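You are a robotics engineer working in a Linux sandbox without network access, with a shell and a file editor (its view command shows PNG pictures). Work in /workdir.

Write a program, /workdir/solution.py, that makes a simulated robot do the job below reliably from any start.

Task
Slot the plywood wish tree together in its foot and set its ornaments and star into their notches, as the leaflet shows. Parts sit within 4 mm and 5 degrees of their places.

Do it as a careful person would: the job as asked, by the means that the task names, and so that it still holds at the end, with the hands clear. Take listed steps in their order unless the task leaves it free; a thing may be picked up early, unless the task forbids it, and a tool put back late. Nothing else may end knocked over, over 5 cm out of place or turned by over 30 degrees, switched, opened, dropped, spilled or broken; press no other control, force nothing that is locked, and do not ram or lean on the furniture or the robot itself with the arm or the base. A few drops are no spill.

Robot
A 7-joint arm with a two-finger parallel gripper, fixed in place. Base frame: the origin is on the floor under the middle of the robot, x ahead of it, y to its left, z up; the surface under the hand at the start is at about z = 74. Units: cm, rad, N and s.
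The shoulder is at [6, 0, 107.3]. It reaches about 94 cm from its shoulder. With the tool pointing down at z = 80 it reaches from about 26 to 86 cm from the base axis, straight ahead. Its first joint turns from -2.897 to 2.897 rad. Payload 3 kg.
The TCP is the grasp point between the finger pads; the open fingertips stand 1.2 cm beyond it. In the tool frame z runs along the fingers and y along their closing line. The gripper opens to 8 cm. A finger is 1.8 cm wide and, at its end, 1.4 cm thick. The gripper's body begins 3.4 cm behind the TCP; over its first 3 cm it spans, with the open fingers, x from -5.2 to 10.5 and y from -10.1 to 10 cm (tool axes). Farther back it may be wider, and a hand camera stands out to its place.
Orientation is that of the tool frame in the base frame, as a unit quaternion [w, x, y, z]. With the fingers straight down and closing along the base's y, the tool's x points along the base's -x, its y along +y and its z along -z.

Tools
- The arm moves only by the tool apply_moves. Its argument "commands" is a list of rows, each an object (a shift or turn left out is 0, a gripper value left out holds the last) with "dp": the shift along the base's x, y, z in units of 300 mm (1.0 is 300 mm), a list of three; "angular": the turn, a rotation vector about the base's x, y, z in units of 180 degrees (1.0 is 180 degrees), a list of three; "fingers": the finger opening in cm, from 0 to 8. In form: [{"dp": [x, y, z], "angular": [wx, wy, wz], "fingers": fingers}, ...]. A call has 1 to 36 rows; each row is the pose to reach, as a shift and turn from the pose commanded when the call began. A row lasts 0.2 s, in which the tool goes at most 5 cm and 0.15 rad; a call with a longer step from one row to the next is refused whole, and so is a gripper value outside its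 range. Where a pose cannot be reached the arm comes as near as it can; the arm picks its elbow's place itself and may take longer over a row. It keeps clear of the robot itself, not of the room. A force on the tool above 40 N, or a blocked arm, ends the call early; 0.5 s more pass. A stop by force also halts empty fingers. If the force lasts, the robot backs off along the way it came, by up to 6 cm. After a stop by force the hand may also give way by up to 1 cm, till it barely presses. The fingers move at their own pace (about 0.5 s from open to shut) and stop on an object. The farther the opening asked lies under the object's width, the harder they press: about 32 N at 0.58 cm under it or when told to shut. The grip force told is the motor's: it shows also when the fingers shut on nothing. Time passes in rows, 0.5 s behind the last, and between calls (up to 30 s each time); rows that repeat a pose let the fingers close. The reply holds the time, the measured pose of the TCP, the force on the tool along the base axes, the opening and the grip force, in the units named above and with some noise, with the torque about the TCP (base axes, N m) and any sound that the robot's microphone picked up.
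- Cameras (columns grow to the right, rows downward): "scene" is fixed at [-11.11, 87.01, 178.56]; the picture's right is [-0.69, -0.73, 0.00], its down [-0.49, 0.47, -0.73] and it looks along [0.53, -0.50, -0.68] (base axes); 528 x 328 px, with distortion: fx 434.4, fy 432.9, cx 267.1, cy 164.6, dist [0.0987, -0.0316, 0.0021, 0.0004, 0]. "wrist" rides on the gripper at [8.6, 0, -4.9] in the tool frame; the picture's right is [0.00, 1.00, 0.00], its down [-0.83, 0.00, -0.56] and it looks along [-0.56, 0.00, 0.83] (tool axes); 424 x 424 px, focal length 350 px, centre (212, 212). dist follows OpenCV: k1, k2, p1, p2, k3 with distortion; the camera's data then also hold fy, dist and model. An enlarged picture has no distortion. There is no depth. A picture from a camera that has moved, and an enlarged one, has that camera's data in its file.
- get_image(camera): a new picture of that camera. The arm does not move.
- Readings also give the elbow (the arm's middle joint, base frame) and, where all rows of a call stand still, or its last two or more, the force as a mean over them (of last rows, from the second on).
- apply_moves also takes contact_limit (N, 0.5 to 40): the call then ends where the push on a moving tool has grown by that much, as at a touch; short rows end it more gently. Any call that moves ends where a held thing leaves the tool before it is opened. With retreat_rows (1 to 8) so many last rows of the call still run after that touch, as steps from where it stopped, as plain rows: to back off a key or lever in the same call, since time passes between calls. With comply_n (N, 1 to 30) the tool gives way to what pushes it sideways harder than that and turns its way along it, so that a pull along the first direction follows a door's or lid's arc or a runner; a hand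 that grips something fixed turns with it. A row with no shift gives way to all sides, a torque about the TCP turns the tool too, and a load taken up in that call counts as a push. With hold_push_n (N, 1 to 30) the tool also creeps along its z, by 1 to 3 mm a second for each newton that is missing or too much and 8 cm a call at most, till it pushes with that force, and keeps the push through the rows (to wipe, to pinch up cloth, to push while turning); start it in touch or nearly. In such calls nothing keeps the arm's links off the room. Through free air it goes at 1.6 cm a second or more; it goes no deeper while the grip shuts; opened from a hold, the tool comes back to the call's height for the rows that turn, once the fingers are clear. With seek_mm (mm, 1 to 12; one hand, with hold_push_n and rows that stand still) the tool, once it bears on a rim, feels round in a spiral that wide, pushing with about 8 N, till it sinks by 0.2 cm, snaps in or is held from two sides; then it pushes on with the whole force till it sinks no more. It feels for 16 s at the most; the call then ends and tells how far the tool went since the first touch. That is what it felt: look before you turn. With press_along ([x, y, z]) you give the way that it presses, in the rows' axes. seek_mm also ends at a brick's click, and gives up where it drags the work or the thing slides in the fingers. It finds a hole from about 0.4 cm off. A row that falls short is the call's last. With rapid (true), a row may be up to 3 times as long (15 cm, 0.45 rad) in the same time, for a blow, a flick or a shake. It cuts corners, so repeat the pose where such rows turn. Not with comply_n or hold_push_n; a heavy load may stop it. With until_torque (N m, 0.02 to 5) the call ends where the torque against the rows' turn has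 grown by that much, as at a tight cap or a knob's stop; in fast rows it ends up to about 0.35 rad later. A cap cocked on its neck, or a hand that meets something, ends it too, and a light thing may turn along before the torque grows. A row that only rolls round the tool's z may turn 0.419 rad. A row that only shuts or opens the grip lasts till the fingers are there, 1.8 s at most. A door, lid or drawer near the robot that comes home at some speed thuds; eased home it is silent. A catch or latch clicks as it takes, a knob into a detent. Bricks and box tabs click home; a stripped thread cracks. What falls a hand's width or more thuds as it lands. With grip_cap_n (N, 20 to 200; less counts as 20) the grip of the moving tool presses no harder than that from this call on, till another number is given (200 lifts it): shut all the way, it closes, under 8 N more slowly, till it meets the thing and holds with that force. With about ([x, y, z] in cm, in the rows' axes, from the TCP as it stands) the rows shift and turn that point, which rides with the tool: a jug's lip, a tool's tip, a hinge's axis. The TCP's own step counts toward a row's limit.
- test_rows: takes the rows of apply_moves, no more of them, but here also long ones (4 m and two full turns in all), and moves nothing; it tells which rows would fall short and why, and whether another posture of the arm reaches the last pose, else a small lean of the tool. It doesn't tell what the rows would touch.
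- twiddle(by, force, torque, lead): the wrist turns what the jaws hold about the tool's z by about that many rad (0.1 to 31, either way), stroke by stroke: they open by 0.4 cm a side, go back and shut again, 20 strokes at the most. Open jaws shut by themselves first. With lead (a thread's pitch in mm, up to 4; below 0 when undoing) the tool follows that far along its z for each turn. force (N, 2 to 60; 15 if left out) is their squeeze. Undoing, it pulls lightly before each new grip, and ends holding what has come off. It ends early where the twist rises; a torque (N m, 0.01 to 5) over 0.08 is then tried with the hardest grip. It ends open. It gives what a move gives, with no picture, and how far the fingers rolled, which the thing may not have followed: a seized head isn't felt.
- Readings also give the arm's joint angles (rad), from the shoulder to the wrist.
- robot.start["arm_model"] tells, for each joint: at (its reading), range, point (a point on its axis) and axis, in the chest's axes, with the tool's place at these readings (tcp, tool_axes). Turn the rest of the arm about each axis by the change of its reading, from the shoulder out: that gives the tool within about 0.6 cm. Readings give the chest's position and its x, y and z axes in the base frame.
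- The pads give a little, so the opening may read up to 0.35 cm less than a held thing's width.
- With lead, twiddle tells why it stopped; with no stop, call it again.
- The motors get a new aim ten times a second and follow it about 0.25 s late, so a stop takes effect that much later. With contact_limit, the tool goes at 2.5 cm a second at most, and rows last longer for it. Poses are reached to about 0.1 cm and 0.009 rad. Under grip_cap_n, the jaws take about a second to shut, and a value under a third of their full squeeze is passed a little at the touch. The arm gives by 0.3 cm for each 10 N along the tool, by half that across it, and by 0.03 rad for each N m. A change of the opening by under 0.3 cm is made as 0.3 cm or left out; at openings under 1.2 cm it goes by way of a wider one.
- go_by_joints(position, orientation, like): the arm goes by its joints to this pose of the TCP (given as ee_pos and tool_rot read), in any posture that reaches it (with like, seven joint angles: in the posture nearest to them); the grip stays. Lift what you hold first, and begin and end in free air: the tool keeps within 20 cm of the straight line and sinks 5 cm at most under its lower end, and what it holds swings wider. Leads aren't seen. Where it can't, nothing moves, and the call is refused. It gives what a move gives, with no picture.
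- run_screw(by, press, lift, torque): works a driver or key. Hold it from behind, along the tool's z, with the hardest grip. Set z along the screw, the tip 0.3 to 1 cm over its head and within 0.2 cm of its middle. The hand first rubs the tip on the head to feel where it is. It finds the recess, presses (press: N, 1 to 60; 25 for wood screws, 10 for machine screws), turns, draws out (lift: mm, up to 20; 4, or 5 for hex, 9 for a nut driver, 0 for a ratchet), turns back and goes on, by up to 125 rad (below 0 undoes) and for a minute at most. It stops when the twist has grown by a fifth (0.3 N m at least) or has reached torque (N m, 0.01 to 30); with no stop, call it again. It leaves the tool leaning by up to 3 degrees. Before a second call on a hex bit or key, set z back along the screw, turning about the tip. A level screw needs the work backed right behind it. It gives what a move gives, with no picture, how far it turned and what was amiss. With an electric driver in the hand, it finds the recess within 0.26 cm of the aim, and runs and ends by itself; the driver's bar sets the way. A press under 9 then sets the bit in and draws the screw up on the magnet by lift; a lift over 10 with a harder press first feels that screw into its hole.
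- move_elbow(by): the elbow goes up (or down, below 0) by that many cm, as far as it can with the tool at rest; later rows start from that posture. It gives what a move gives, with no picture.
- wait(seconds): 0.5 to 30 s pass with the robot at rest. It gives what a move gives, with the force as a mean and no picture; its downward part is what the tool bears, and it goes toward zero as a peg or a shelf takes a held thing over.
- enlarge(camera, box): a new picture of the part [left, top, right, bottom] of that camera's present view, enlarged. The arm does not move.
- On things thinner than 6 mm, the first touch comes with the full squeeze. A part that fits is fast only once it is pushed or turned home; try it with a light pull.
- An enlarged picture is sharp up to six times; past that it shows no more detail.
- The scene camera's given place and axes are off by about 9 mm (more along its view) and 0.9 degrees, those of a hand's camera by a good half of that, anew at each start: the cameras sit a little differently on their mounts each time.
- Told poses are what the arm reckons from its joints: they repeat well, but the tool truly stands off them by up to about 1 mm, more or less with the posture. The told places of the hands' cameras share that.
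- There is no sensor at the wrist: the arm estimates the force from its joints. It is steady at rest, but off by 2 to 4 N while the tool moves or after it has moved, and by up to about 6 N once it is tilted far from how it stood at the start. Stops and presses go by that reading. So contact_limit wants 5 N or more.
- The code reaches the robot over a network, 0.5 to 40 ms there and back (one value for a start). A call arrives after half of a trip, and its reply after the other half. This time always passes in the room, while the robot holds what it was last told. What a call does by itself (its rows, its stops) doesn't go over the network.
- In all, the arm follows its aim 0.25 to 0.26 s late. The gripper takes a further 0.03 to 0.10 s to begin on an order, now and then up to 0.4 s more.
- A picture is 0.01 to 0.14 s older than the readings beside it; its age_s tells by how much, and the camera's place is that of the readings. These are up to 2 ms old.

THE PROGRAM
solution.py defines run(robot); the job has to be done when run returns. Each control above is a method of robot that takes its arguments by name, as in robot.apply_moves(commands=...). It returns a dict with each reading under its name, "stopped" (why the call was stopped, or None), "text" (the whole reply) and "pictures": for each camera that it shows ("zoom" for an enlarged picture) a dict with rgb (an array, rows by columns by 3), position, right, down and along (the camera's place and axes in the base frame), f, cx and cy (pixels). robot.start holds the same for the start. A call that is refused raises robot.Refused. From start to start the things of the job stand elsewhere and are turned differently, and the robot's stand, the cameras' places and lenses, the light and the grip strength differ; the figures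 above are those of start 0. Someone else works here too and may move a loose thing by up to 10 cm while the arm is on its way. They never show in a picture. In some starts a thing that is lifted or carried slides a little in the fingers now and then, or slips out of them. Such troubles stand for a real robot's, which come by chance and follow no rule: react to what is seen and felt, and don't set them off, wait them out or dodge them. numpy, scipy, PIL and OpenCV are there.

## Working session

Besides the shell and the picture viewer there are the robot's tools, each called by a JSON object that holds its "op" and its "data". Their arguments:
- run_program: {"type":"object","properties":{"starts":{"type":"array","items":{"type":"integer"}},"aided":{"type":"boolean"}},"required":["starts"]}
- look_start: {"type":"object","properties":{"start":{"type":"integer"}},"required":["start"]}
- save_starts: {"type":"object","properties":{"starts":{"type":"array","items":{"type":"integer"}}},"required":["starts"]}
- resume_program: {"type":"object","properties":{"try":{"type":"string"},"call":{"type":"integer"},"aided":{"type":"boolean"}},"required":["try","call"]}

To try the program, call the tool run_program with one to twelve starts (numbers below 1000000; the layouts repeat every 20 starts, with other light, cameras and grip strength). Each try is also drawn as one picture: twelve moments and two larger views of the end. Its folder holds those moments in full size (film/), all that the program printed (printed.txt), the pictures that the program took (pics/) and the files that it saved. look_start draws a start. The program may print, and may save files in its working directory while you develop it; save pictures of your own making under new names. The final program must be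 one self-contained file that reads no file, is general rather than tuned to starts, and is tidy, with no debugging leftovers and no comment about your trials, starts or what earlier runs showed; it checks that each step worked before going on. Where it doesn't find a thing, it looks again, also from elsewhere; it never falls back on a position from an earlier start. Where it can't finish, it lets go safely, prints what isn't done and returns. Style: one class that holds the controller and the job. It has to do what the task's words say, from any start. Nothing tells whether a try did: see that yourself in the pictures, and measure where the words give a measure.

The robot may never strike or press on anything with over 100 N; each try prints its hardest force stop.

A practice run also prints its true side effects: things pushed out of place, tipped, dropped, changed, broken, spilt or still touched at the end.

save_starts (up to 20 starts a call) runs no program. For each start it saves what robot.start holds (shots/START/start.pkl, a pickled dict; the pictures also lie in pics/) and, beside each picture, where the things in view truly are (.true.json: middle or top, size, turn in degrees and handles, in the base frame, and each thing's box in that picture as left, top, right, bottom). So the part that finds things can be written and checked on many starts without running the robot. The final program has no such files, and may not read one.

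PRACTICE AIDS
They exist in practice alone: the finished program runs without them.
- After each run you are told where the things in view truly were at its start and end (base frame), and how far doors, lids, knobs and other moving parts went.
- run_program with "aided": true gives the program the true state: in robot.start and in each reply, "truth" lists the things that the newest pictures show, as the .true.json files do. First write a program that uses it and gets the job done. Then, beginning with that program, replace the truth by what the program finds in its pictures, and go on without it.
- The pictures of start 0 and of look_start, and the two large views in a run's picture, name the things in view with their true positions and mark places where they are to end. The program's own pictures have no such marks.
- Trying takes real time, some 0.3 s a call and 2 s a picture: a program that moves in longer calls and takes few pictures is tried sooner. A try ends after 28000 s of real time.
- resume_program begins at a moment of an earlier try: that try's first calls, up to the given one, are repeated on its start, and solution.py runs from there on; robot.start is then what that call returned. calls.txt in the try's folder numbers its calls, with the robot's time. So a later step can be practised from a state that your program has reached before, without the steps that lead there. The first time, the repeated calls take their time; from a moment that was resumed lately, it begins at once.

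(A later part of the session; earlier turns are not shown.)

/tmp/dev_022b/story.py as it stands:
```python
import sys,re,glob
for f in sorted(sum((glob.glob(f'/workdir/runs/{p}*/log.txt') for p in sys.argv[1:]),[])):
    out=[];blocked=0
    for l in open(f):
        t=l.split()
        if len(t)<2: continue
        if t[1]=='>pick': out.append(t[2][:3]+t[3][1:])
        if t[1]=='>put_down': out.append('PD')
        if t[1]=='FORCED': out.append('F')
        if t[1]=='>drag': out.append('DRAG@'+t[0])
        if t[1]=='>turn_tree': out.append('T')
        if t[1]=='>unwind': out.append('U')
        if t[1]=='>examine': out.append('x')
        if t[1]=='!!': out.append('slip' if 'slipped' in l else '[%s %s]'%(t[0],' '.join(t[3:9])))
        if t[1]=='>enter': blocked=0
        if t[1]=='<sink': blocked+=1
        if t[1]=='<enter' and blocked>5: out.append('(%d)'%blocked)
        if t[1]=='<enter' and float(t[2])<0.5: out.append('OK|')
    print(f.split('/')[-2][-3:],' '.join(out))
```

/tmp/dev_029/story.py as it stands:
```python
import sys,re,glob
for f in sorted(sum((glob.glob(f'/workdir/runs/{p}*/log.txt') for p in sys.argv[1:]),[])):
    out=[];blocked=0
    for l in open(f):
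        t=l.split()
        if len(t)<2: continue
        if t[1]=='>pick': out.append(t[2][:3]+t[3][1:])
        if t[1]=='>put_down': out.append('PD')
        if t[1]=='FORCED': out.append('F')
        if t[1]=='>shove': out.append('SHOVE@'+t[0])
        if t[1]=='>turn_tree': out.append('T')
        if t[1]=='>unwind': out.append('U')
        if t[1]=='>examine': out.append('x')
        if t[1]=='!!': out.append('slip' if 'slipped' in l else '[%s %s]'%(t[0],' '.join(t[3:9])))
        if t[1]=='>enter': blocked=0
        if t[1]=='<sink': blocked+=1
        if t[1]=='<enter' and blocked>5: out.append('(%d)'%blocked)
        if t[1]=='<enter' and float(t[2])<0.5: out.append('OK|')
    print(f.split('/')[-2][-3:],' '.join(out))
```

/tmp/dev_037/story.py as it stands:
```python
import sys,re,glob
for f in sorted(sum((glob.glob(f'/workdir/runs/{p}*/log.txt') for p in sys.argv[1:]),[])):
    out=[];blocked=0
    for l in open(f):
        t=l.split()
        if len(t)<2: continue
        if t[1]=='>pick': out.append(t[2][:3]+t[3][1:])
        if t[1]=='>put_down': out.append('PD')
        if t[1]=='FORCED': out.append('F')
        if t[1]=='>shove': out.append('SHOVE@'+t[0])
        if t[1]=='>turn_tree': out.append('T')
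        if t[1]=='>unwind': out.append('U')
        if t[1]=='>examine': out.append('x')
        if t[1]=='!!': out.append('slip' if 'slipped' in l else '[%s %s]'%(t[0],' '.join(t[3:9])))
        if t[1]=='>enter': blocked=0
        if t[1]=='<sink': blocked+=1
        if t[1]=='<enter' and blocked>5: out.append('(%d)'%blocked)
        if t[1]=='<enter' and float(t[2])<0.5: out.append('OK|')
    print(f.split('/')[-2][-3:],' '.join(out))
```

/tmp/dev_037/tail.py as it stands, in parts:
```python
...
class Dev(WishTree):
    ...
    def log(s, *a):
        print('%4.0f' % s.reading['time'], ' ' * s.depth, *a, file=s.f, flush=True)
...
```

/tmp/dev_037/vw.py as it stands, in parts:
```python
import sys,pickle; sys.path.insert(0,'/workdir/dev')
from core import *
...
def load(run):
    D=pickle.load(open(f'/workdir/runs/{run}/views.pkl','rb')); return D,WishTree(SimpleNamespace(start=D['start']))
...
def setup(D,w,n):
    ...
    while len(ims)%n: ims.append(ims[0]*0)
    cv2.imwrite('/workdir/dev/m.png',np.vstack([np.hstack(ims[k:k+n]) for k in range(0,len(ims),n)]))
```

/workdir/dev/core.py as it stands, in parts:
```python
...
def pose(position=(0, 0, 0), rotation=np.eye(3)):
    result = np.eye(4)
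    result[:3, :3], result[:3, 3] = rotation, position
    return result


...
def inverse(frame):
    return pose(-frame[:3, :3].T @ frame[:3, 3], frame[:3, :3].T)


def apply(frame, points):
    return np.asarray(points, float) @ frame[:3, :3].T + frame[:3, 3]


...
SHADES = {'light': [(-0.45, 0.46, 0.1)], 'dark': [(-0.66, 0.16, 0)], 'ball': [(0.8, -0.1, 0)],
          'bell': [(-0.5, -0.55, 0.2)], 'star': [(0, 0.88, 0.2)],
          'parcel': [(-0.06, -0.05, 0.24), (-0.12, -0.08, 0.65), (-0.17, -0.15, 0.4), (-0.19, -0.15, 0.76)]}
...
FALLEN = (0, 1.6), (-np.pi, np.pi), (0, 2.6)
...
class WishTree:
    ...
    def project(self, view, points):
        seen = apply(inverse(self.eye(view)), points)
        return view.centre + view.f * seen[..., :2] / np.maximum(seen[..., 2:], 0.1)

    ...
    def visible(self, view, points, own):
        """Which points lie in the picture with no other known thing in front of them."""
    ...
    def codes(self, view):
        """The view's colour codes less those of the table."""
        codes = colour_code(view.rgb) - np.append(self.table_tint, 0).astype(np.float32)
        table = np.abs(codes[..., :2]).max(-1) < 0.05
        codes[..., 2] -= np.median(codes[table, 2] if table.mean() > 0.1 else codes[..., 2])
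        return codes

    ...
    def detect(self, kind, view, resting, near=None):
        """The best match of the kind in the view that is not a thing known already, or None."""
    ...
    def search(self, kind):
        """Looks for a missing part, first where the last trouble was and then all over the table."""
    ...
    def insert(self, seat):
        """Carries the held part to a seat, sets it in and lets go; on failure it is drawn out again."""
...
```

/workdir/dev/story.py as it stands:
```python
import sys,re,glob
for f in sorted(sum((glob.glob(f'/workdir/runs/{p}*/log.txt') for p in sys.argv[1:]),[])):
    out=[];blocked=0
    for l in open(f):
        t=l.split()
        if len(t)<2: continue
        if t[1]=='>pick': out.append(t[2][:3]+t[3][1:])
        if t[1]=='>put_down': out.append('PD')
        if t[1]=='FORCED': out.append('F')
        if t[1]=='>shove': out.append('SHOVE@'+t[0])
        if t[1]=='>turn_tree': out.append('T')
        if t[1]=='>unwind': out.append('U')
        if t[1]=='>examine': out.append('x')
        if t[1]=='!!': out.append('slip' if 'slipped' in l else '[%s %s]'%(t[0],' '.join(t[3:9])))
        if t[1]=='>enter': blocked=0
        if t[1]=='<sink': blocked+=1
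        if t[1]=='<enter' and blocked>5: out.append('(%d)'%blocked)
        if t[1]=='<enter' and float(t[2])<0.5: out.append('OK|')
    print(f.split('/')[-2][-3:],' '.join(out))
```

{"op": "run_program", "data": {"starts": [216,203,220,224,228,231,235,239]}}

```text
start 216: the program ran to its end; ended at 3014 s after 1717 calls; force stops 6, the hardest at 40 N; side effects: none; picture: runs/040_start216/film.png
truly, at the start (base frame, cm): tree foot middle [64.8, 9.6, 75.3], turned 178.0 degrees; light green tree panel middle [64.2, 41.9, 83.1], turned -122.0 degrees; dark green tree panel middle [80.8, -12.9, 84.9], turned -91.0 degrees; ball ornament middle [42.8, 34.4, 76.9], turned -97.0 degrees; bell ornament middle [42.0, 27.9, 76.9], turned -97.0 degrees; parcel ornament middle [41.1, 21.3, 76.9], turned -97.0 degrees; parcel ornament middle [51.8, 9.4, 76.9], turned -106.0 degrees; star ornament middle [50.0, 3.0, 77.4], turned -106.0 degrees; ball ornament middle [48.2, -3.4, 76.9], turned -106.0 degrees; bell ornament middle [46.4, -9.7, 76.9], turned -106.0 degrees; ornament holder middle [42.0, 27.9, 74.8], turned -97.0 degrees
truly, at the end (base frame, cm): tree foot middle [68.7, 3.4, 75.3], turned -12.0 degrees; light green tree panel middle [68.7, 3.5, 83.3], turned -12.0 degrees; dark green tree panel middle [68.7, 3.4, 85.1], turned 79.0 degrees; ball ornament middle [77.7, 1.5, 80.5], turned -102.0 degrees; bell ornament middle [70.5, 12.4, 80.5], turned -11.0 degrees; parcel ornament middle [63.2, 4.6, 86.2], turned 78.0 degrees; parcel ornament middle [74.2, 2.3, 86.2], turned -104.0 degrees; star ornament middle [68.7, 3.4, 94.9], turned -11.0 degrees; ball ornament middle [59.7, 5.4, 80.5], turned 78.0 degrees; bell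 ornament middle [66.9, -5.6, 80.5], turned 168.0 degrees; ornament holder middle [49.1, -0.2, 74.8], turned -106.0 degrees
setback: the tree is not where it was
setback: the parcel slipped out of the fingers
setback: a parcel is not to be found
setback: the star slipped out of the fingers
setback: the star slipped out of the fingers
setback: the star slipped out of the fingers
setback: stopped in row 1: the force on the tool passed its limit at 40 N (the readings are from after the stop); the commanded pose is now the measured one
setback: stopped in row 1: the force on the tool passed its limit at 40 N (the readings are from after the stop); the commanded pose is now the measured one
setback: stopped in row 1: the force on the tool passed its limit at 40 N (the readings are from after the stop); the commanded pose is now the measured one
the tree is finished
filled li da be be ba ba pa pa st

start 203: the program ran to its end; ended at 2713 s after 1512 calls; force stops 0; side effects: none; picture: runs/040_start203/film.png
truly, at the start (base frame, cm): tree foot middle [70.2, 11.6, 75.3], turned -179.0 degrees; light green tree panel middle [65.8, 37.7, 83.1], turned -87.0 degrees; dark green tree panel middle [66.6, -11.5, 84.9], turned -93.0 degrees; ball ornament middle [55.8, 47.7, 76.9], turned -120.0 degrees; bell ornament middle [52.5, 42.0, 76.9], turned -120.0 degrees; parcel ornament middle [49.2, 36.3, 76.9], turned -120.0 degrees; parcel ornament middle [53.1, 18.6, 76.9], turned -101.0 degrees; star ornament middle [51.8, 12.1, 77.4], turned -101.0 degrees; ball ornament middle [50.5, 5.7, 76.9], turned -101.0 degrees; bell ornament middle [49.2, -0.8, 76.9], turned -101.0 degrees; panel holder middle [66.6, -11.5, 75.2], turned -93.0 degrees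; ornament holder middle [51.2, 8.9, 74.8], turned -101.0 degrees
truly, at the end (base frame, cm): tree foot middle [69.4, 11.7, 75.3], turned 104.0 degrees; light green tree panel middle [69.4, 11.7, 83.3], turned -77.0 degrees; dark green tree panel middle [69.4, 11.7, 85.1], turned -166.0 degrees; ball ornament middle [71.5, 2.8, 80.5], turned -167.0 degrees; bell ornament middle [60.5, 9.5, 80.5], turned 104.0 degrees; parcel ornament middle [70.6, 6.3, 86.2], turned -167.0 degrees; parcel ornament middle [68.1, 17.2, 86.2], turned 13.0 degrees; star ornament middle [69.4, 11.7, 94.9], turned -77.0 degrees; ball ornament middle [67.3, 20.6, 80.5], turned 13.0 degrees; bell ornament middle [78.3, 14.0, 80.5], turned -76.0 degrees; ornament holder middle [51.1, 8.2, 74.8], turned -101.0 degrees
setback: the ball slipped out of the fingers
setback: the ball slipped out of the fingers
setback: the parcel slipped out of the fingers
setback: the arm fell short of its pose
setback: the arm fell short of its pose
setback: the parcel slipped out of the fingers
setback: the star slipped out of the fingers
the tree is finished
filled li da be be ba ba pa pa st

start 220: the program ran to its end; ended at 1629 s after 1024 calls; force stops 2, the hardest at 40 N; side effects: none; picture: runs/040_start220/film.png
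truly, at the start (base frame, cm): tree foot middle [67.9, 20.8, 75.3], turned -4.0 degrees; light green tree panel middle [62.6, 51.1, 83.1], turned -70.0 degrees; dark green tree panel middle [64.0, -5.6, 84.9], turned -69.0 degrees; ball ornament middle [39.8, 40.1, 76.9], turned -52.0 degrees; bell ornament middle [43.9, 34.9, 76.9], turned -52.0 degrees; parcel ornament middle [48.0, 29.7, 76.9], turned -52.0 degrees; parcel ornament middle [52.8, 17.6, 76.9], turned -95.0 degrees; star ornament middle [52.2, 11.0, 77.4], turned -95.0 degrees; ball ornament middle [51.6, 4.5, 76.9], turned -95.0 degrees; bell ornament middle [50.9, -2.1, 76.9], turned -95.0 degrees; ornament holder middle [51.9, 7.7, 74.8], turned -95.0 degrees; ornament holder middle [43.9, 34.9, 74.8], turned -52.0 degrees; panel holder middle [64.0, -5.6, 75.2], turned -69.0 degrees
truly, at the end (base frame, cm): tree foot middle [66.8, 21.0, 75.3], turned -150.0 degrees; light green tree panel middle [66.9, 21.0, 83.3], turned -150.0 degrees; dark green tree panel middle [66.9, 21.0, 85.2], turned 119.0 degrees; ball ornament middle [74.8, 25.6, 80.5], turned -60.0 degrees; bell ornament middle [62.4, 29.0, 80.5], turned 29.0 degrees; parcel ornament middle [62.0, 18.3, 86.2], turned -60.0 degrees; parcel ornament middle [71.7, 23.9, 86.2], turned 120.0 degrees; star ornament middle [66.9, 21.0, 94.9], turned 29.0 degrees; ball ornament middle [58.9, 16.4, 80.5], turned 120.0 degrees; ornament holder middle [51.9, 7.7, 74.8], turned -96.0 degrees
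setback: the parcel slipped out of the fingers
setback: the star slipped out of the fingers
setback: stopped in row 1: the force on the tool passed its limit at 40 N (the readings are from after the stop); the commanded pose is now the measured one
setback: stopped in row 2: the force on the tool passed its limit at 40 N (the readings are from after the stop); the commanded pose is now the measured one
setback: stopped in row 12: the held thing left the tool; the commanded pose is now the measured one
the tree is finished
filled li da be be ba ba pa pa st

start 224: the program ran to its end; ended at 2588 s after 1984 calls; force stops 0; side effects: wt star on the floor; picture: runs/040_start224/film.png
truly, at the start (base frame, cm): tree foot middle [42.1, 67.0, 75.3], turned 37.0 degrees; light green tree panel middle [29.0, 85.0, 83.1], turned -56.0 degrees; dark green tree panel middle [57.6, 44.8, 84.9], turned -50.0 degrees; ball ornament middle [12.8, 67.3, 76.9], turned -41.0 degrees; bell ornament middle [17.8, 63.0, 76.9], turned -41.0 degrees; parcel ornament middle [22.8, 58.7, 76.9], turned -41.0 degrees; parcel ornament middle [35.7, 42.9, 76.9], turned -64.0 degrees; star ornament middle [38.6, 37.0, 77.4], turned -64.0 degrees; ball ornament middle [41.4, 31.0, 76.9], turned -64.0 degrees; bell ornament middle [44.3, 25.1, 76.9], turned -64.0 degrees; ornament holder middle [17.8, 63.0, 74.8], turned -41.0 degrees
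truly, at the end (base frame, cm): tree foot middle [43.0, 66.4, 75.3], turned -139.0 degrees; light green tree panel middle [43.0, 66.4, 83.3], turned -139.0 degrees; dark green tree panel middle [43.0, 66.4, 85.1], turned 132.0 degrees; ball ornament middle [50.0, 72.4, 80.5], turned 131.0 degrees; bell ornament middle [36.8, 73.3, 80.5], turned -138.0 degrees; parcel ornament middle [47.3, 70.0, 86.2], turned -49.0 degrees; parcel ornament middle [38.8, 62.8, 86.2], turned 131.0 degrees; star ornament middle [47.1, -17.4, 2.3], turned 121.0 degrees; ball ornament middle [36.0, 60.5, 80.5], turned 131.0 degrees; bell ornament middle [49.2, 59.6, 80.5], turned -138.0 degrees; ornament holder middle [40.0, 34.0, 74.8], turned -64.0 degrees
setback: the parcel slipped out of the fingers
setback: the star slipped out of the fingers
setback: a star is not to be found
setback: a star is not to be found
setback: a star is not to be found
setback: a star is not to be found
setback: a star is not to be found
setback: a star is not to be found
setback: a star is not to be found
setback: a star is not to be found
setback: a star is not to be found
not done: light (not checked), dark (not checked), bell (not checked), bell (not checked), ball (not checked), ball (not checked), parcel (not checked), parcel (not checked), star (not set)
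filled li da be be ba ba pa pa --

start 228: the program ran to its end; ended at 1842 s after 1111 calls; force stops 1, the hardest at 40 N; side effects: none; picture: runs/040_start228/film.png
truly, at the start (base frame, cm): tree foot middle [37.2, 64.7, 75.3], turned -33.0 degrees; light green tree panel middle [23.2, 82.5, 83.1], turned -15.0 degrees; dark green tree panel middle [55.3, 46.1, 84.9], turned -49.0 degrees; ball ornament middle [6.4, 76.5, 76.9], turned -39.0 degrees; bell ornament middle [11.5, 72.4, 76.9], turned -39.0 degrees; parcel ornament middle [16.6, 68.2, 76.9], turned -39.0 degrees; parcel ornament middle [39.9, 47.7, 76.9], turned -47.0 degrees; star ornament middle [44.4, 42.9, 77.4], turned -47.0 degrees; ball ornament middle [49.0, 38.1, 76.9], turned -47.0 degrees; bell ornament middle [53.5, 33.3, 76.9], turned -47.0 degrees; ornament holder middle [46.7, 40.5, 74.8], turned -47.0 degrees; panel holder middle [55.3, 46.1, 75.2], turned -49.0 degrees
truly, at the end (base frame, cm): tree foot middle [37.0, 65.1, 75.3], turned 21.0 degrees; light green tree panel middle [37.0, 65.1, 83.3], turned 20.0 degrees; dark green tree panel middle [36.9, 65.1, 85.1], turned 111.0 degrees; ball ornament middle [45.6, 68.3, 80.5], turned 110.0 degrees; bell ornament middle [40.1, 56.5, 80.5], turned 20.0 degrees; parcel ornament middle [42.2, 67.0, 86.2], turned -70.0 degrees; parcel ornament middle [31.7, 63.2, 86.2], turned 110.0 degrees; star ornament middle [36.9, 65.1, 94.9], turned -160.0 degrees; ball ornament middle [28.3, 61.9, 80.5], turned 110.0 degrees; bell ornament middle [33.7, 73.8, 80.5], turned 20.0 degrees
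setback: the parcel slipped out of the fingers
setback: stopped in row 18: the force on the tool passed its limit at 40 N (the readings are from after the stop); the commanded pose is now the measured one
setback: the star slipped out of the fingers
the tree is finished
filled li da be be ba ba pa pa st

start 231: the program ran to its end; ended at 4865 s after 2802 calls; force stops 0; side effects: none; picture: runs/040_start231/film.png
truly, at the start (base frame, cm): tree foot middle [50.6, 44.8, 75.3], turned 168.0 degrees; light green tree panel middle [62.0, 64.7, 83.1], turned -88.0 degrees; dark green tree panel middle [78.4, 19.0, 84.9], turned -87.0 degrees; ball ornament middle [51.8, 70.5, 76.9], turned -118.0 degrees; bell ornament middle [48.7, 64.7, 76.9], turned -118.0 degrees; parcel ornament middle [45.5, 58.9, 76.9], turned -118.0 degrees; parcel ornament middle [63.6, 31.0, 76.9], turned -117.0 degrees; star ornament middle [60.7, 25.1, 77.4], turned -117.0 degrees; ball ornament middle [57.7, 19.2, 76.9], turned -117.0 degrees; bell ornament middle [54.7, 13.3, 76.9], turned -117.0 degrees; ornament holder middle [59.2, 22.2, 74.8], turned -117.0 degrees
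truly, at the end (base frame, cm): tree foot middle [41.5, 36.5, 75.3], turned 138.0 degrees; light green tree panel middle [41.5, 36.5, 83.3], turned -42.0 degrees; dark green tree panel middle [41.5, 36.5, 85.1], turned -131.0 degrees; ball ornament middle [34.7, 42.7, 80.5], turned -132.0 degrees; bell ornament middle [35.4, 29.6, 80.5], turned 139.0 degrees; parcel ornament middle [45.0, 47.2, 75.7], turned 42.0 degrees; parcel ornament middle [45.6, 32.7, 86.2], turned -132.0 degrees; star ornament middle [60.6, 25.1, 77.4], turned -117.0 degrees; ball ornament middle [48.2, 30.3, 80.5], turned -132.0 degrees; bell ornament middle [47.6, 43.4, 80.5], turned -42.0 degrees
setback: the ball slipped out of the fingers
setback: the parcel slipped out of the fingers
setback: a parcel is not to be found
setback: the bell does not sit in its place
setback: a parcel is not to be found
setback: a parcel is not to be found
setback: a parcel is not to be found
setback: a parcel is not to be found
setback: a parcel is not to be found
setback: a parcel is not to be found
setback: a parcel is not to be found
setback: a parcel is not to be found
setback: a parcel is not to be found
setback: a parcel is not to be found
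not done: light (not checked), dark (not checked), bell (not checked), bell (not checked), ball (not checked), ball (not checked), parcel (not checked), parcel (not set), star (not set)
filled li da be be ba ba pa -- --

start 235: the program ran to its end; ended at 1342 s after 880 calls; force stops 0; side effects: none; picture: runs/040_start235/film.png
truly, at the start (base frame, cm): tree foot middle [76.0, 25.1, 75.3], turned 96.0 degrees; light green tree panel middle [76.0, 53.8, 83.1], turned -63.0 degrees; dark green tree panel middle [73.0, -1.6, 84.9], turned -60.0 degrees; ball ornament middle [52.5, 48.1, 76.9], turned -56.0 degrees; bell ornament middle [56.2, 42.7, 76.9], turned -56.0 degrees; parcel ornament middle [59.9, 37.2, 76.9], turned -56.0 degrees; parcel ornament middle [53.2, 17.9, 76.9], turned -109.0 degrees; star ornament middle [51.0, 11.7, 77.4], turned -109.0 degrees; ball ornament middle [48.8, 5.5, 76.9], turned -109.0 degrees; bell ornament middle [46.6, -0.8, 76.9], turned -109.0 degrees; ornament holder middle [49.9, 8.6, 74.8], turned -109.0 degrees; panel holder middle [73.0, -1.6, 75.2], turned -60.0 degrees
truly, at the end (base frame, cm): tree foot middle [76.7, 24.3, 75.3], turned 55.0 degrees; light green tree panel middle [76.7, 24.3, 83.3], turned -125.0 degrees; dark green tree panel middle [76.6, 24.3, 85.1], turned -35.0 degrees; ball ornament middle [81.9, 31.9, 80.5], turned 145.0 degrees; bell ornament middle [69.1, 29.7, 80.5], turned -125.0 degrees; parcel ornament middle [79.8, 28.9, 86.2], turned -35.0 degrees; parcel ornament middle [73.5, 19.7, 86.2], turned 146.0 degrees; star ornament middle [76.7, 24.3, 94.9], turned 55.0 degrees; ball ornament middle [71.5, 16.7, 80.5], turned 145.0 degrees; bell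 ornament middle [84.1, 19.0, 80.5], turned -125.0 degrees
setback: the parcel slipped out of the fingers
setback: the star slipped out of the fingers
the tree is finished
filled li da be be ba ba pa pa st

start 239: the program ran to its end; ended at 1169 s after 792 calls; force stops 0; side effects: none; picture: runs/040_start239/film.png
truly, at the start (base frame, cm): tree foot middle [71.6, 26.1, 75.3], turned 117.0 degrees; light green tree panel middle [72.2, 53.6, 83.1], turned -84.0 degrees; dark green tree panel middle [66.1, 4.0, 84.9], turned -92.0 degrees; ball ornament middle [63.4, 63.0, 76.9], turned -92.0 degrees; bell ornament middle [63.1, 56.4, 76.9], turned -92.0 degrees; parcel ornament middle [62.8, 49.8, 76.9], turned -92.0 degrees; parcel ornament middle [50.2, 22.4, 76.9], turned -86.0 degrees; star ornament middle [50.6, 15.8, 77.4], turned -86.0 degrees; ball ornament middle [51.0, 9.2, 76.9], turned -86.0 degrees; bell ornament middle [51.5, 2.6, 76.9], turned -86.0 degrees; ornament holder middle [50.8, 12.5, 74.8], turned -86.0 degrees; panel holder middle [66.1, 4.0, 75.2], turned -92.0 degrees
truly, at the end (base frame, cm): tree foot middle [71.8, 26.3, 75.3], turned -28.0 degrees; light green tree panel middle [71.8, 26.3, 83.3], turned 152.0 degrees; dark green tree panel middle [71.8, 26.3, 85.1], turned -118.0 degrees; ball ornament middle [63.7, 30.7, 80.5], turned -119.0 degrees; bell ornament middle [76.0, 34.5, 80.5], turned 153.0 degrees; parcel ornament middle [76.7, 23.7, 86.2], turned -119.0 degrees; parcel ornament middle [66.8, 28.9, 86.2], turned 62.0 degrees; star ornament middle [71.8, 26.4, 94.9], turned 152.0 degrees; ball ornament middle [79.8, 22.0, 80.5], turned -119.0 degrees; bell ornament middle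 [67.6, 18.2, 80.5], turned 153.0 degrees; ornament holder middle [50.8, 12.5, 74.8], turned -86.0 degrees
setback: the parcel slipped out of the fingers
setback: the star slipped out of the fingers
the tree is finished
filled li da be be ba ba pa pa st
```

```bash
cd /workdir && python3 dev/story.py 040 | sed 's/.*par3.4\/[0-9]* F/F/' | cut -c1-330; grep -n "detect parcel\|fit parcel\|>examine\|FORCED\|>turn_tree\|!!" runs/040_start231/log.txt | sed 's/  */ /g' | awk '/FORCED/{f=1} f' | cut -c1-90 | head -40
```

```text
F slip x U SHOVE@994 [1018 the arm fell short of its] U x SHOVE@1216 [1240 the arm fell short of its] U x SHOVE@1321 x T x SHOVE@1565 x SHOVE@1692 x SHOVE@1819 x SHOVE@1943 x SHOVE@2067 x par4.3/90 slip x par4.3/90 PD x par3.4/50 OK| T par3.4/18 OK| sta5.7/-0 F slip x U sta5.7/-0 OK|
F slip x T U [880 a parcel is not to be] x par3.4/18 OK| T par3.4/18 OK| sta5.7/-0 F slip x U sta5.7/90 PD slip x sta5.7/91 PD x sta5.7/60 slip U x SHOVE@1548 x SHOVE@1687 x U SHOVE@1831 x U SHOVE@1970 U x U SHOVE@2124 U x U SHOVE@2287 U x U SHOVE@2452 x U sta5.2/90 [2612 stopped in row 1: the force] sta5.2/90 [2624 stopped in r
F slip x T par3.4/50 OK| T par3.4/18 OK| U sta5.7/-0 F slip x sta5.2/90 [1210 stopped in row 1: the force] sta5.2/90 [1224 stopped in row 2: the force] SHOVE@1224 [1252 stopped in row 12: the held] x SHOVE@1342 x U sta5.2/90 PD U x sta5.7/50 OK|
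F slip x par0.6/-0 PD x par3.4/25 OK| T par3.4/25 OK| sta5.7/-0 F slip U U U U T [1173 a star is not to be] U U U U T [1346 a star is not to be] U U U U T [1518 a star is not to be] U U U U T [1710 a star is not to be] U U U U T [1886 a star is not to be] U U U U T [2056 a star is not to be] U U U U T [2219 a star is not to be] 
F slip x SHOVE@691 x SHOVE@790 x SHOVE@895 [929 stopped in row 18: the force] x SHOVE@1003 x SHOVE@1116 x T par3.4/18 OK| T par3.4/50 OK| U sta5.7/10 F slip x U T sta5.7/50 OK| U
F slip x x U x U x x T [905 a parcel is not to be] x U [964 the bell does not sit in] bel0.8/18 OK| par3.4/25 OK| T x SHOVE@1177 x U SHOVE@1247 x T x T x T x T U x SHOVE@1650 x T x T x T x U x U x x SHOVE@2173 U x x U T x U U x SHOVE@2581 x x U U [2711 found no free way for the] x T [2860 a parcel is not to be] x T U [3076 a par
F slip x par3.4/18 OK| SHOVE@725 x U T T par3.4/50 OK| sta5.7/-0 F slip x sta5.2/-90 PD x T U sta5.7/50 OK|
F slip x par3.4/122 PD x par3.4/25 OK| T U par3.4/50 OK| sta5.7/-0 F slip x sta5.7/90 PD x U T sta5.7/50 OK|
547: 648 FORCED DROP parcel [ 49.02 45.9 100.05]
549: 650 !! insert the parcel slipped out of the fingers
567: 671 detect parcel v116 0.57 [92.15 32.54 76.94]
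568: 671 >examine parcel
571: 683 fit parcel v117 0.00 [88.77 35.69 76.96] d3.47 r100.8
572: 683 fit parcel v117 0.12 [85.48 29.92 77.68] d0.40 r11.8
573: 683 fit parcel v117 0.00 [96.08 37.12 76.4 ] d3.61 r106.8
585: 704 >examine parcel
588: 716 fit parcel v123 0.00 [87.7 34.72 72.47] d1.12 r49.8
589: 716 fit parcel v123 0.00 [86.52 33.23 73.68] d0.82 r31.7
602: 760 >examine parcel
607: 775 fit parcel v131 0.00 [36.96 56.15 77.45] d0.82 r12.3
608: 775 fit parcel v131 0.00 [42.06 53.34 74.28] d0.28 r5.4
613: 784 >examine parcel
616: 793 fit parcel v135 0.00 [87.36 29.46 78.96] d4.24 r43.8
617: 793 fit parcel v135 0.20 [86.04 32.07 78.23] d0.00 r0.0
618: 793 fit parcel v135 0.00 [88.33 31.69 76.9 ] d0.46 r2.9
637: 834 >examine parcel
640: 844 fit parcel v142 0.00 [36.18 58.42 76.83] d0.07 r9.6
641: 844 fit parcel v142 0.00 [39.99 55.35 75.23] d0.53 r16.1
662: 875 >turn_tree 1.60 
677: 905 !! search a parcel is not to be found
682: 910 detect parcel v151 0.92 [47.32 40.4 76.74]
683: 910 >examine parcel
686: 917 detect parcel v152 0.96 [47.22 40.38 78.49]
687: 917 detect parcel v153 1.00 [47.26 40.43 78.49]
688: 917 fit parcel v152 0.53 [48.02 40.41 75.7 ] d1.05 r8.1
712: 964 !! check_seat the bell does not sit in its place
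806:1103 >turn_tree 0.80 
824:1167 fit parcel v190 0.00 [46.8 39.96 84.13] d0.00 r0.0
825:1167 fit parcel v190 0.00 [46.8 39.96 85.53] d0.00 r0.0
826:1167 fit parcel v190 0.00 [46.8 39.96 86.93] d0.00 r0.0
830:1169 detect parcel v191 0.94 [51.53 38.96 76.68]
831:1169 >examine parcel
834:1177 detect parcel v192 1.00 [50.81 38.76 78.5 ]
835:1177 detect parcel v193 0.98 [50.76 38.74 78.53]
836:1177 fit parcel v192 0.47 [50.98 38.8 76.81] d0.49 r25.7
848:1223 detect parcel v194 0.98 [50.97 38.5 78.45]
849:1223 >examine parcel
854:1237 detect parcel v195 0.48 [50.8 37.25 79.26]
```

View /workdir/runs/040_start231/film.png

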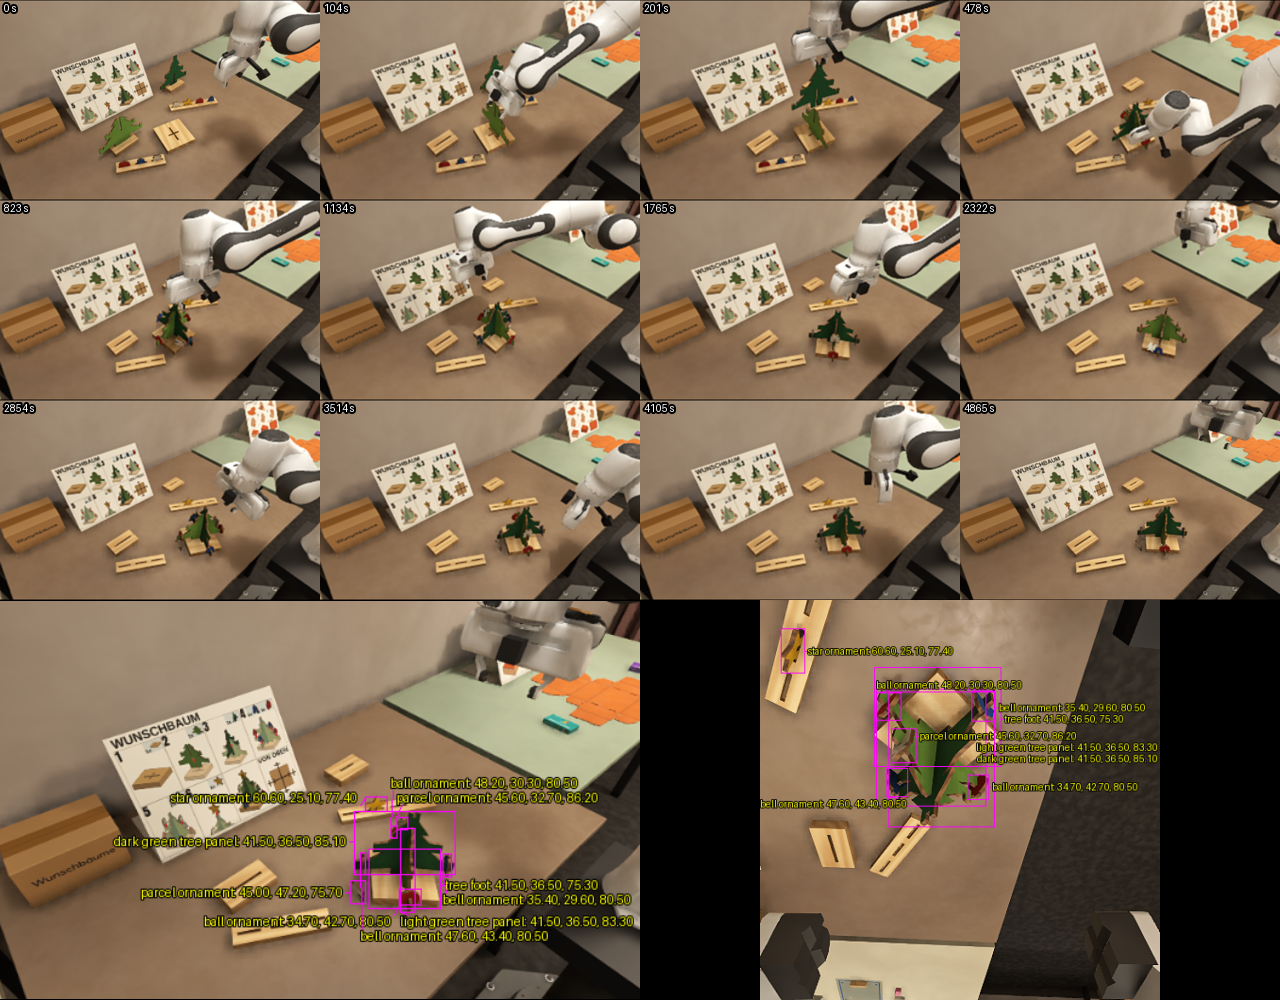

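```bash
cd /workdir && cat > /tmp/st.py <<'E'
import sys; sys.path.insert(0,'/workdir/dev')
from vw import *
D,w=load('040_start231'); N=len(D['views']); ims=[]
for n in range(N-27,N-2):
    v,_=setup(D,w,n); foot=[t for t in w.things if t.kind=='foot'][0]
    if n==N-27:
        v2,f=setup(D,w,N-1); F=[t for t in w.things if t.kind=='foot'][0].pose; rel=apply(inverse(F),[45,47.2,75.7]); print(rel); v,_=setup(D,w,n); foot=[t for t in w.things if t.kind=='foot'][0]
    P=apply(foot.pose,rel); px=w.project(v,P[None])[0]
    if not (30<px[0]<394 and 30<px[1]<394) or not w.visible(v,P[None],None)[0]: continue
    x,y=px.astype(int); im=cv2.copyMakeBorder(v.rgb.astype('u1'),60,60,60,60,0)[y:y+120,x:x+120]
    im=cv2.resize(im,None,fx=2.2,fy=2.2,interpolation=cv2.INTER_CUBIC); cv2.putText(im,str(n),(3,14),0,.5,(255,255,0),1); ims.append(im[...,::-1])
    print(n,w.codes(v)[y,x])
ims=ims[:10]
while len(ims)%5: ims.append(ims[0]*0)
cv2.imwrite('dev/m.png',np.vstack([np.hstack(ims[k:k+5]) for k in range(0,len(ims),5)]))
E
OMP_NUM_THREADS=1 python3 /tmp/st.py; grep -n "passed its limit" -B4 runs/040_start220/log.txt runs/040_start228/log.txt | grep -v "!!" | sed 's/  */ /g; s/runs.040_start//; s/log.txt//' | cut -c1-130 | head -24
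```

```text
[  4.72 -10.21   0.42]
616 [ 0.02 -0.04 -0.17]
619 [-0.01 -0.04  0.06]
622 [-0.01 -0.03 -0.08]
623 [-0.01 -0.06 -0.09]
628 [-0.07 -0.08 -0.01]
634 [-0.05 -0.18 -0.49]
635 [-0.04 -0.04  0.09]
637 [-0.07 -0.09  0.09]
220/-822-1205 at [61.95 8.89 75.69] e [-0.07 0.04 -0.02] [3 1 4] F [-0.4, -0.8, 1.0] w 6.2 
220/-823-1206 at [61.95 8.88 75.49] e [-0.07 0.03 -0.02] [3 1 4] F [-0.1, -0.2, 1.0] w 6.2 
220/-824-1208 at [61.99 8.87 75.48] e [-0.03 0.02 0.17] [ 0 -2 5] F [-0.7, -0.2, 4.9] w 6.19 
220/-825-1209 at [61.99 8.86 75.49] e [-0.03 0.01 -0.05] [ 2 -1 4] F [-0.5, -0.1, 1.1] w 6.2 
220/:826:1210 at [62.14 8.78 75.86] e [ 0.12 -0.07 0.32] [ 0 -5 0] F [-1.3, -1.2, 0.1] w 3.36 stopped in row 1: the force on the t
--
220/-836-1219 at [63. 8.44 75.73] e [-0.05 -0.03 -0.01] [ 3 -6 -5] F [-0.2, 0.2, 0.3] w 6.16 
220/-837-1220 at [63. 8.48 75.51] e [-0.05 0.01 -0.03] [ 3 -6 -5] F [0.0, 0.0, 0.2] w 6.16 
220/-838-1222 at [63.03 8.47 75.49] e [-0.02 0. 0.15] [ 3 -6 -3] F [-0.4, 0.2, 4.4] w 6.16 
220/-839-1223 at [63.03 8.47 75.5 ] e [-0.02 0. -0.05] [ 3 -6 -5] F [-0.4, 0.0, 0.8] w 6.16 
220/:840:1224 at [63.1 8.36 75.86] e [ 0.05 -0.11 0.31] [-3 -6 -5] F [-1.0, 0.0, 0.9] w 3.36 stopped in row 2: the force on the to
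--
228/-627- 922 at [24.48 55.62 75.63] e [-0.04 0.03 0.06] [-4 0 1] F [0.3, 0.6, 2.8] w 0.0 
228/-628- 923 at [24.48 55.61 75.46] e [-0.04 0.02 0.09] [-4 0 1] F [0.4, 0.5, 3.8] w 0.0 
228/-629- 924 at [24.48 55.61 75.46] e [-0.04 0.02 0.29] [-2 0 1] F [0.4, -0.9, 7.9] w 0.0 
228/-630- 925 at [24.49 55.63 75.66] e [-0.03 0.04 0.02] [-4 0 1] F [0.1, 1.0, 1.7] w 0.0 
228/:631: 929 at [24.44 61.22 75.78] e [-0.08 -1.87 0.14] [-4 0 1] F [0.2, 0.1, 0.2] w 0.0 q [ 1.58 0.78 -0.27 1.87 -0.35 0.48 -1.
```

View /workdir/dev/m.png

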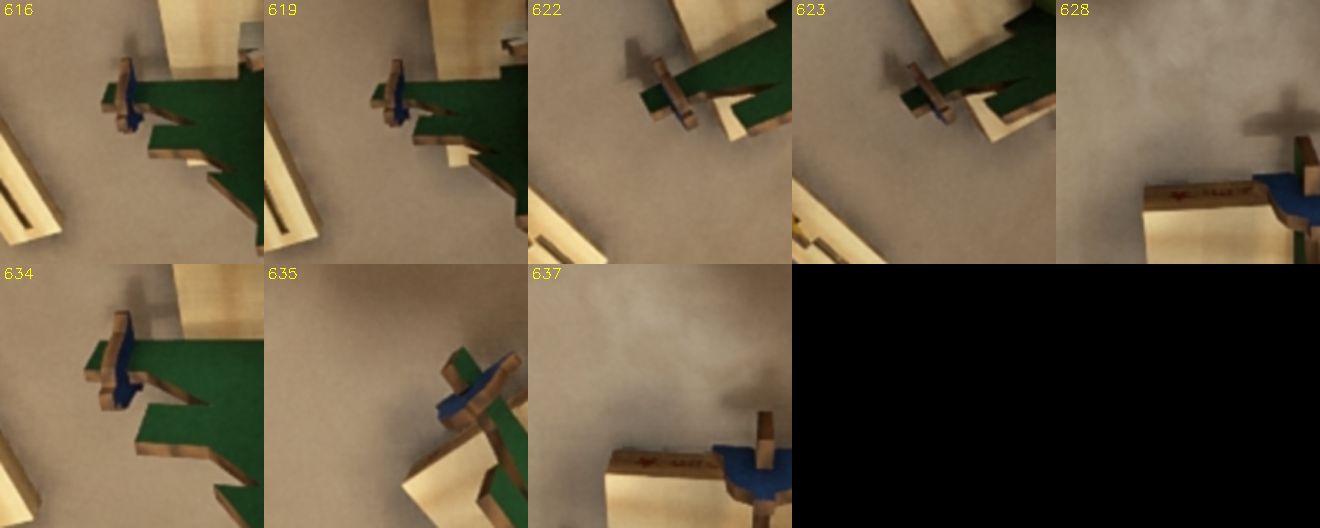

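```bash
cd /workdir && sed -i 's/P=apply(foot.pose,rel)/P=np.array([45,47.2,75.7])/; s/range(N-27,N-2)/range(N-50,N-2)/; s/n==N-27/n==-1/; s/ims=ims\[:10\]/ims=ims[:15]/' /tmp/st.py && OMP_NUM_THREADS=1 python3 /tmp/st.py | head -15 | paste - - -
```

```text
597 [-0.    0.05 -0.75]	600 [-0.    0.04 -0.48]	603 [-0.01  0.03 -0.92]
609 [ 0.11  0.19 -0.98]	611 [-0.01  0.05 -0.77]	613 [ 0.01  0.04 -0.8 ]
615 [ 0.09  0.15 -0.91]	616 [ 0.    0.07 -0.73]	619 [-0.01  0.08 -0.84]
620 [-0.04  0.06 -0.86]	621 [ 0.01  0.03 -0.9 ]	630 [-0.02  0.08 -0.69]
633 [-0.04 -0.02 -0.18]	636 [-0.03  0.11 -0.86]	639 [ 0.01  0.06 -0.74]
```

View /workdir/dev/m.png

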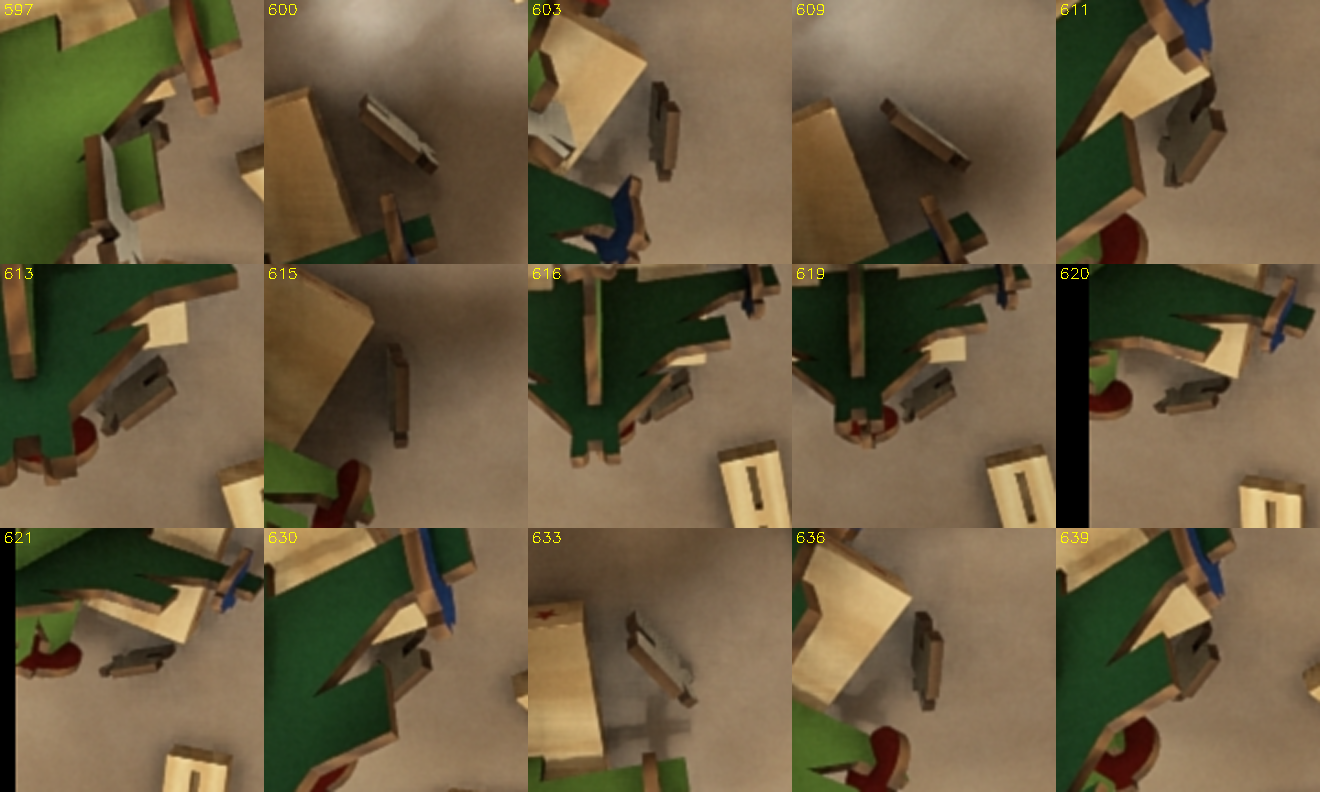

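```bash
cd /workdir && cat > /tmp/pd.py <<'E'
import sys,re,glob; sys.path.insert(0,'/workdir/dev')
from vw import *
import core
base=list(core.SHADES['parcel'])
cases=[('040_start231',n,np.array([45,47.2])) for n in (611,613,616,619,620,621,633,636)]
for f in sorted(glob.glob('runs/040_*/log.txt')+glob.glob('runs/034_start139/log.txt')):
    L=open(f).read().split('\n'); k=0
    for i,l in enumerate(L):
        m=re.search(r'detect parcel v(\d+) (\S+) \[([^\]]*)\]',l)
        if m and float(m.group(2))>0.75 and '>examine' in L[i+1] and k<2: k+=1; cases.append((f.split('/')[1],int(m.group(1)),np.array(m.group(3).split(),float)[:2]))
cases+=[('040_start231',n,np.array([0,0])) for n in (622,623,624,625,626,627,628,629,631,632)]
cur=None
for run,n,P in cases:
    if run!=cur: D,w=load(run); cur=run
    out=[]
    for extra in ([],[(-0.04,0.06,-0.75)],[(-0.03,0.07,-0.85),(-0.1,0.04,-0.5)]):
        core.SHADES['parcel']=base+extra; v,_=setup(D,w,n); m=w.detect('parcel',v,FALLEN,(w.shoulder,100))
        out.append('  --  ' if m is None else '%.2f %s'%(m.quality,'Y' if np.linalg.norm(m.pose[:2,3]-P)<5 else 'n'))
    print(run[-3:],n,' | '.join(out),flush=True)
E
OMP_NUM_THREADS=1 timeout 570 python3 /tmp/pd.py | paste - -
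```

```text
231 611 0.17 n | 0.82 Y | 0.88 Y	231 613   --   |   --   |   --  
231 616 0.45 n | 0.44 n | 0.44 n	231 619   --   |   --   | 0.79 Y
231 620 0.21 n | 0.19 n | 0.18 n	231 621   --   |   --   |   --  
231 633 0.00 n | 0.00 n | 0.00 n	231 636   --   | 0.14 n | 0.06 n
139 96 0.82 Y | 0.35 Y | 0.55 Y	203 184 0.97 Y | 0.36 Y | 0.00 n
203 201 1.00 Y |   --   |   --  	216 137   --   | 0.79 Y |   --  
220 106 0.99 Y | 0.98 Y | 0.98 Y	224 99 0.93 Y | 0.94 Y | 0.93 Y
224 122 0.86 Y | 0.88 Y | 0.88 Y	228 99 0.92 Y | 0.93 Y | 0.65 Y
228 116 0.98 Y | 0.00 n | 0.98 Y	231 151 0.98 Y | 0.92 Y | 0.98 Y
231 191 0.97 Y | 0.97 Y | 0.95 Y	235 105 1.00 Y | 1.00 Y | 1.00 Y
235 131 0.99 Y | 0.99 Y | 0.99 Y	239 86 0.98 Y | 0.98 Y | 0.98 Y
239 105 0.99 Y | 0.99 Y | 0.99 Y	231 622 0.36 n | 0.30 n | 0.40 n
231 623   --   |   --   |   --  	231 624 0.31 n | 0.38 n | 0.25 n
231 625   --   |   --   |   --  	231 626 0.18 n | 0.12 n | 0.18 n
231 627   --   |   --   |   --  	231 628 0.32 n | 0.35 n | 0.42 n
231 629 0.00 n | 0.00 n | 0.00 n	231 631 0.18 n | 0.23 n | 0.22 n
231 632 0.20 n | 0.20 n | 0.08 n	
```

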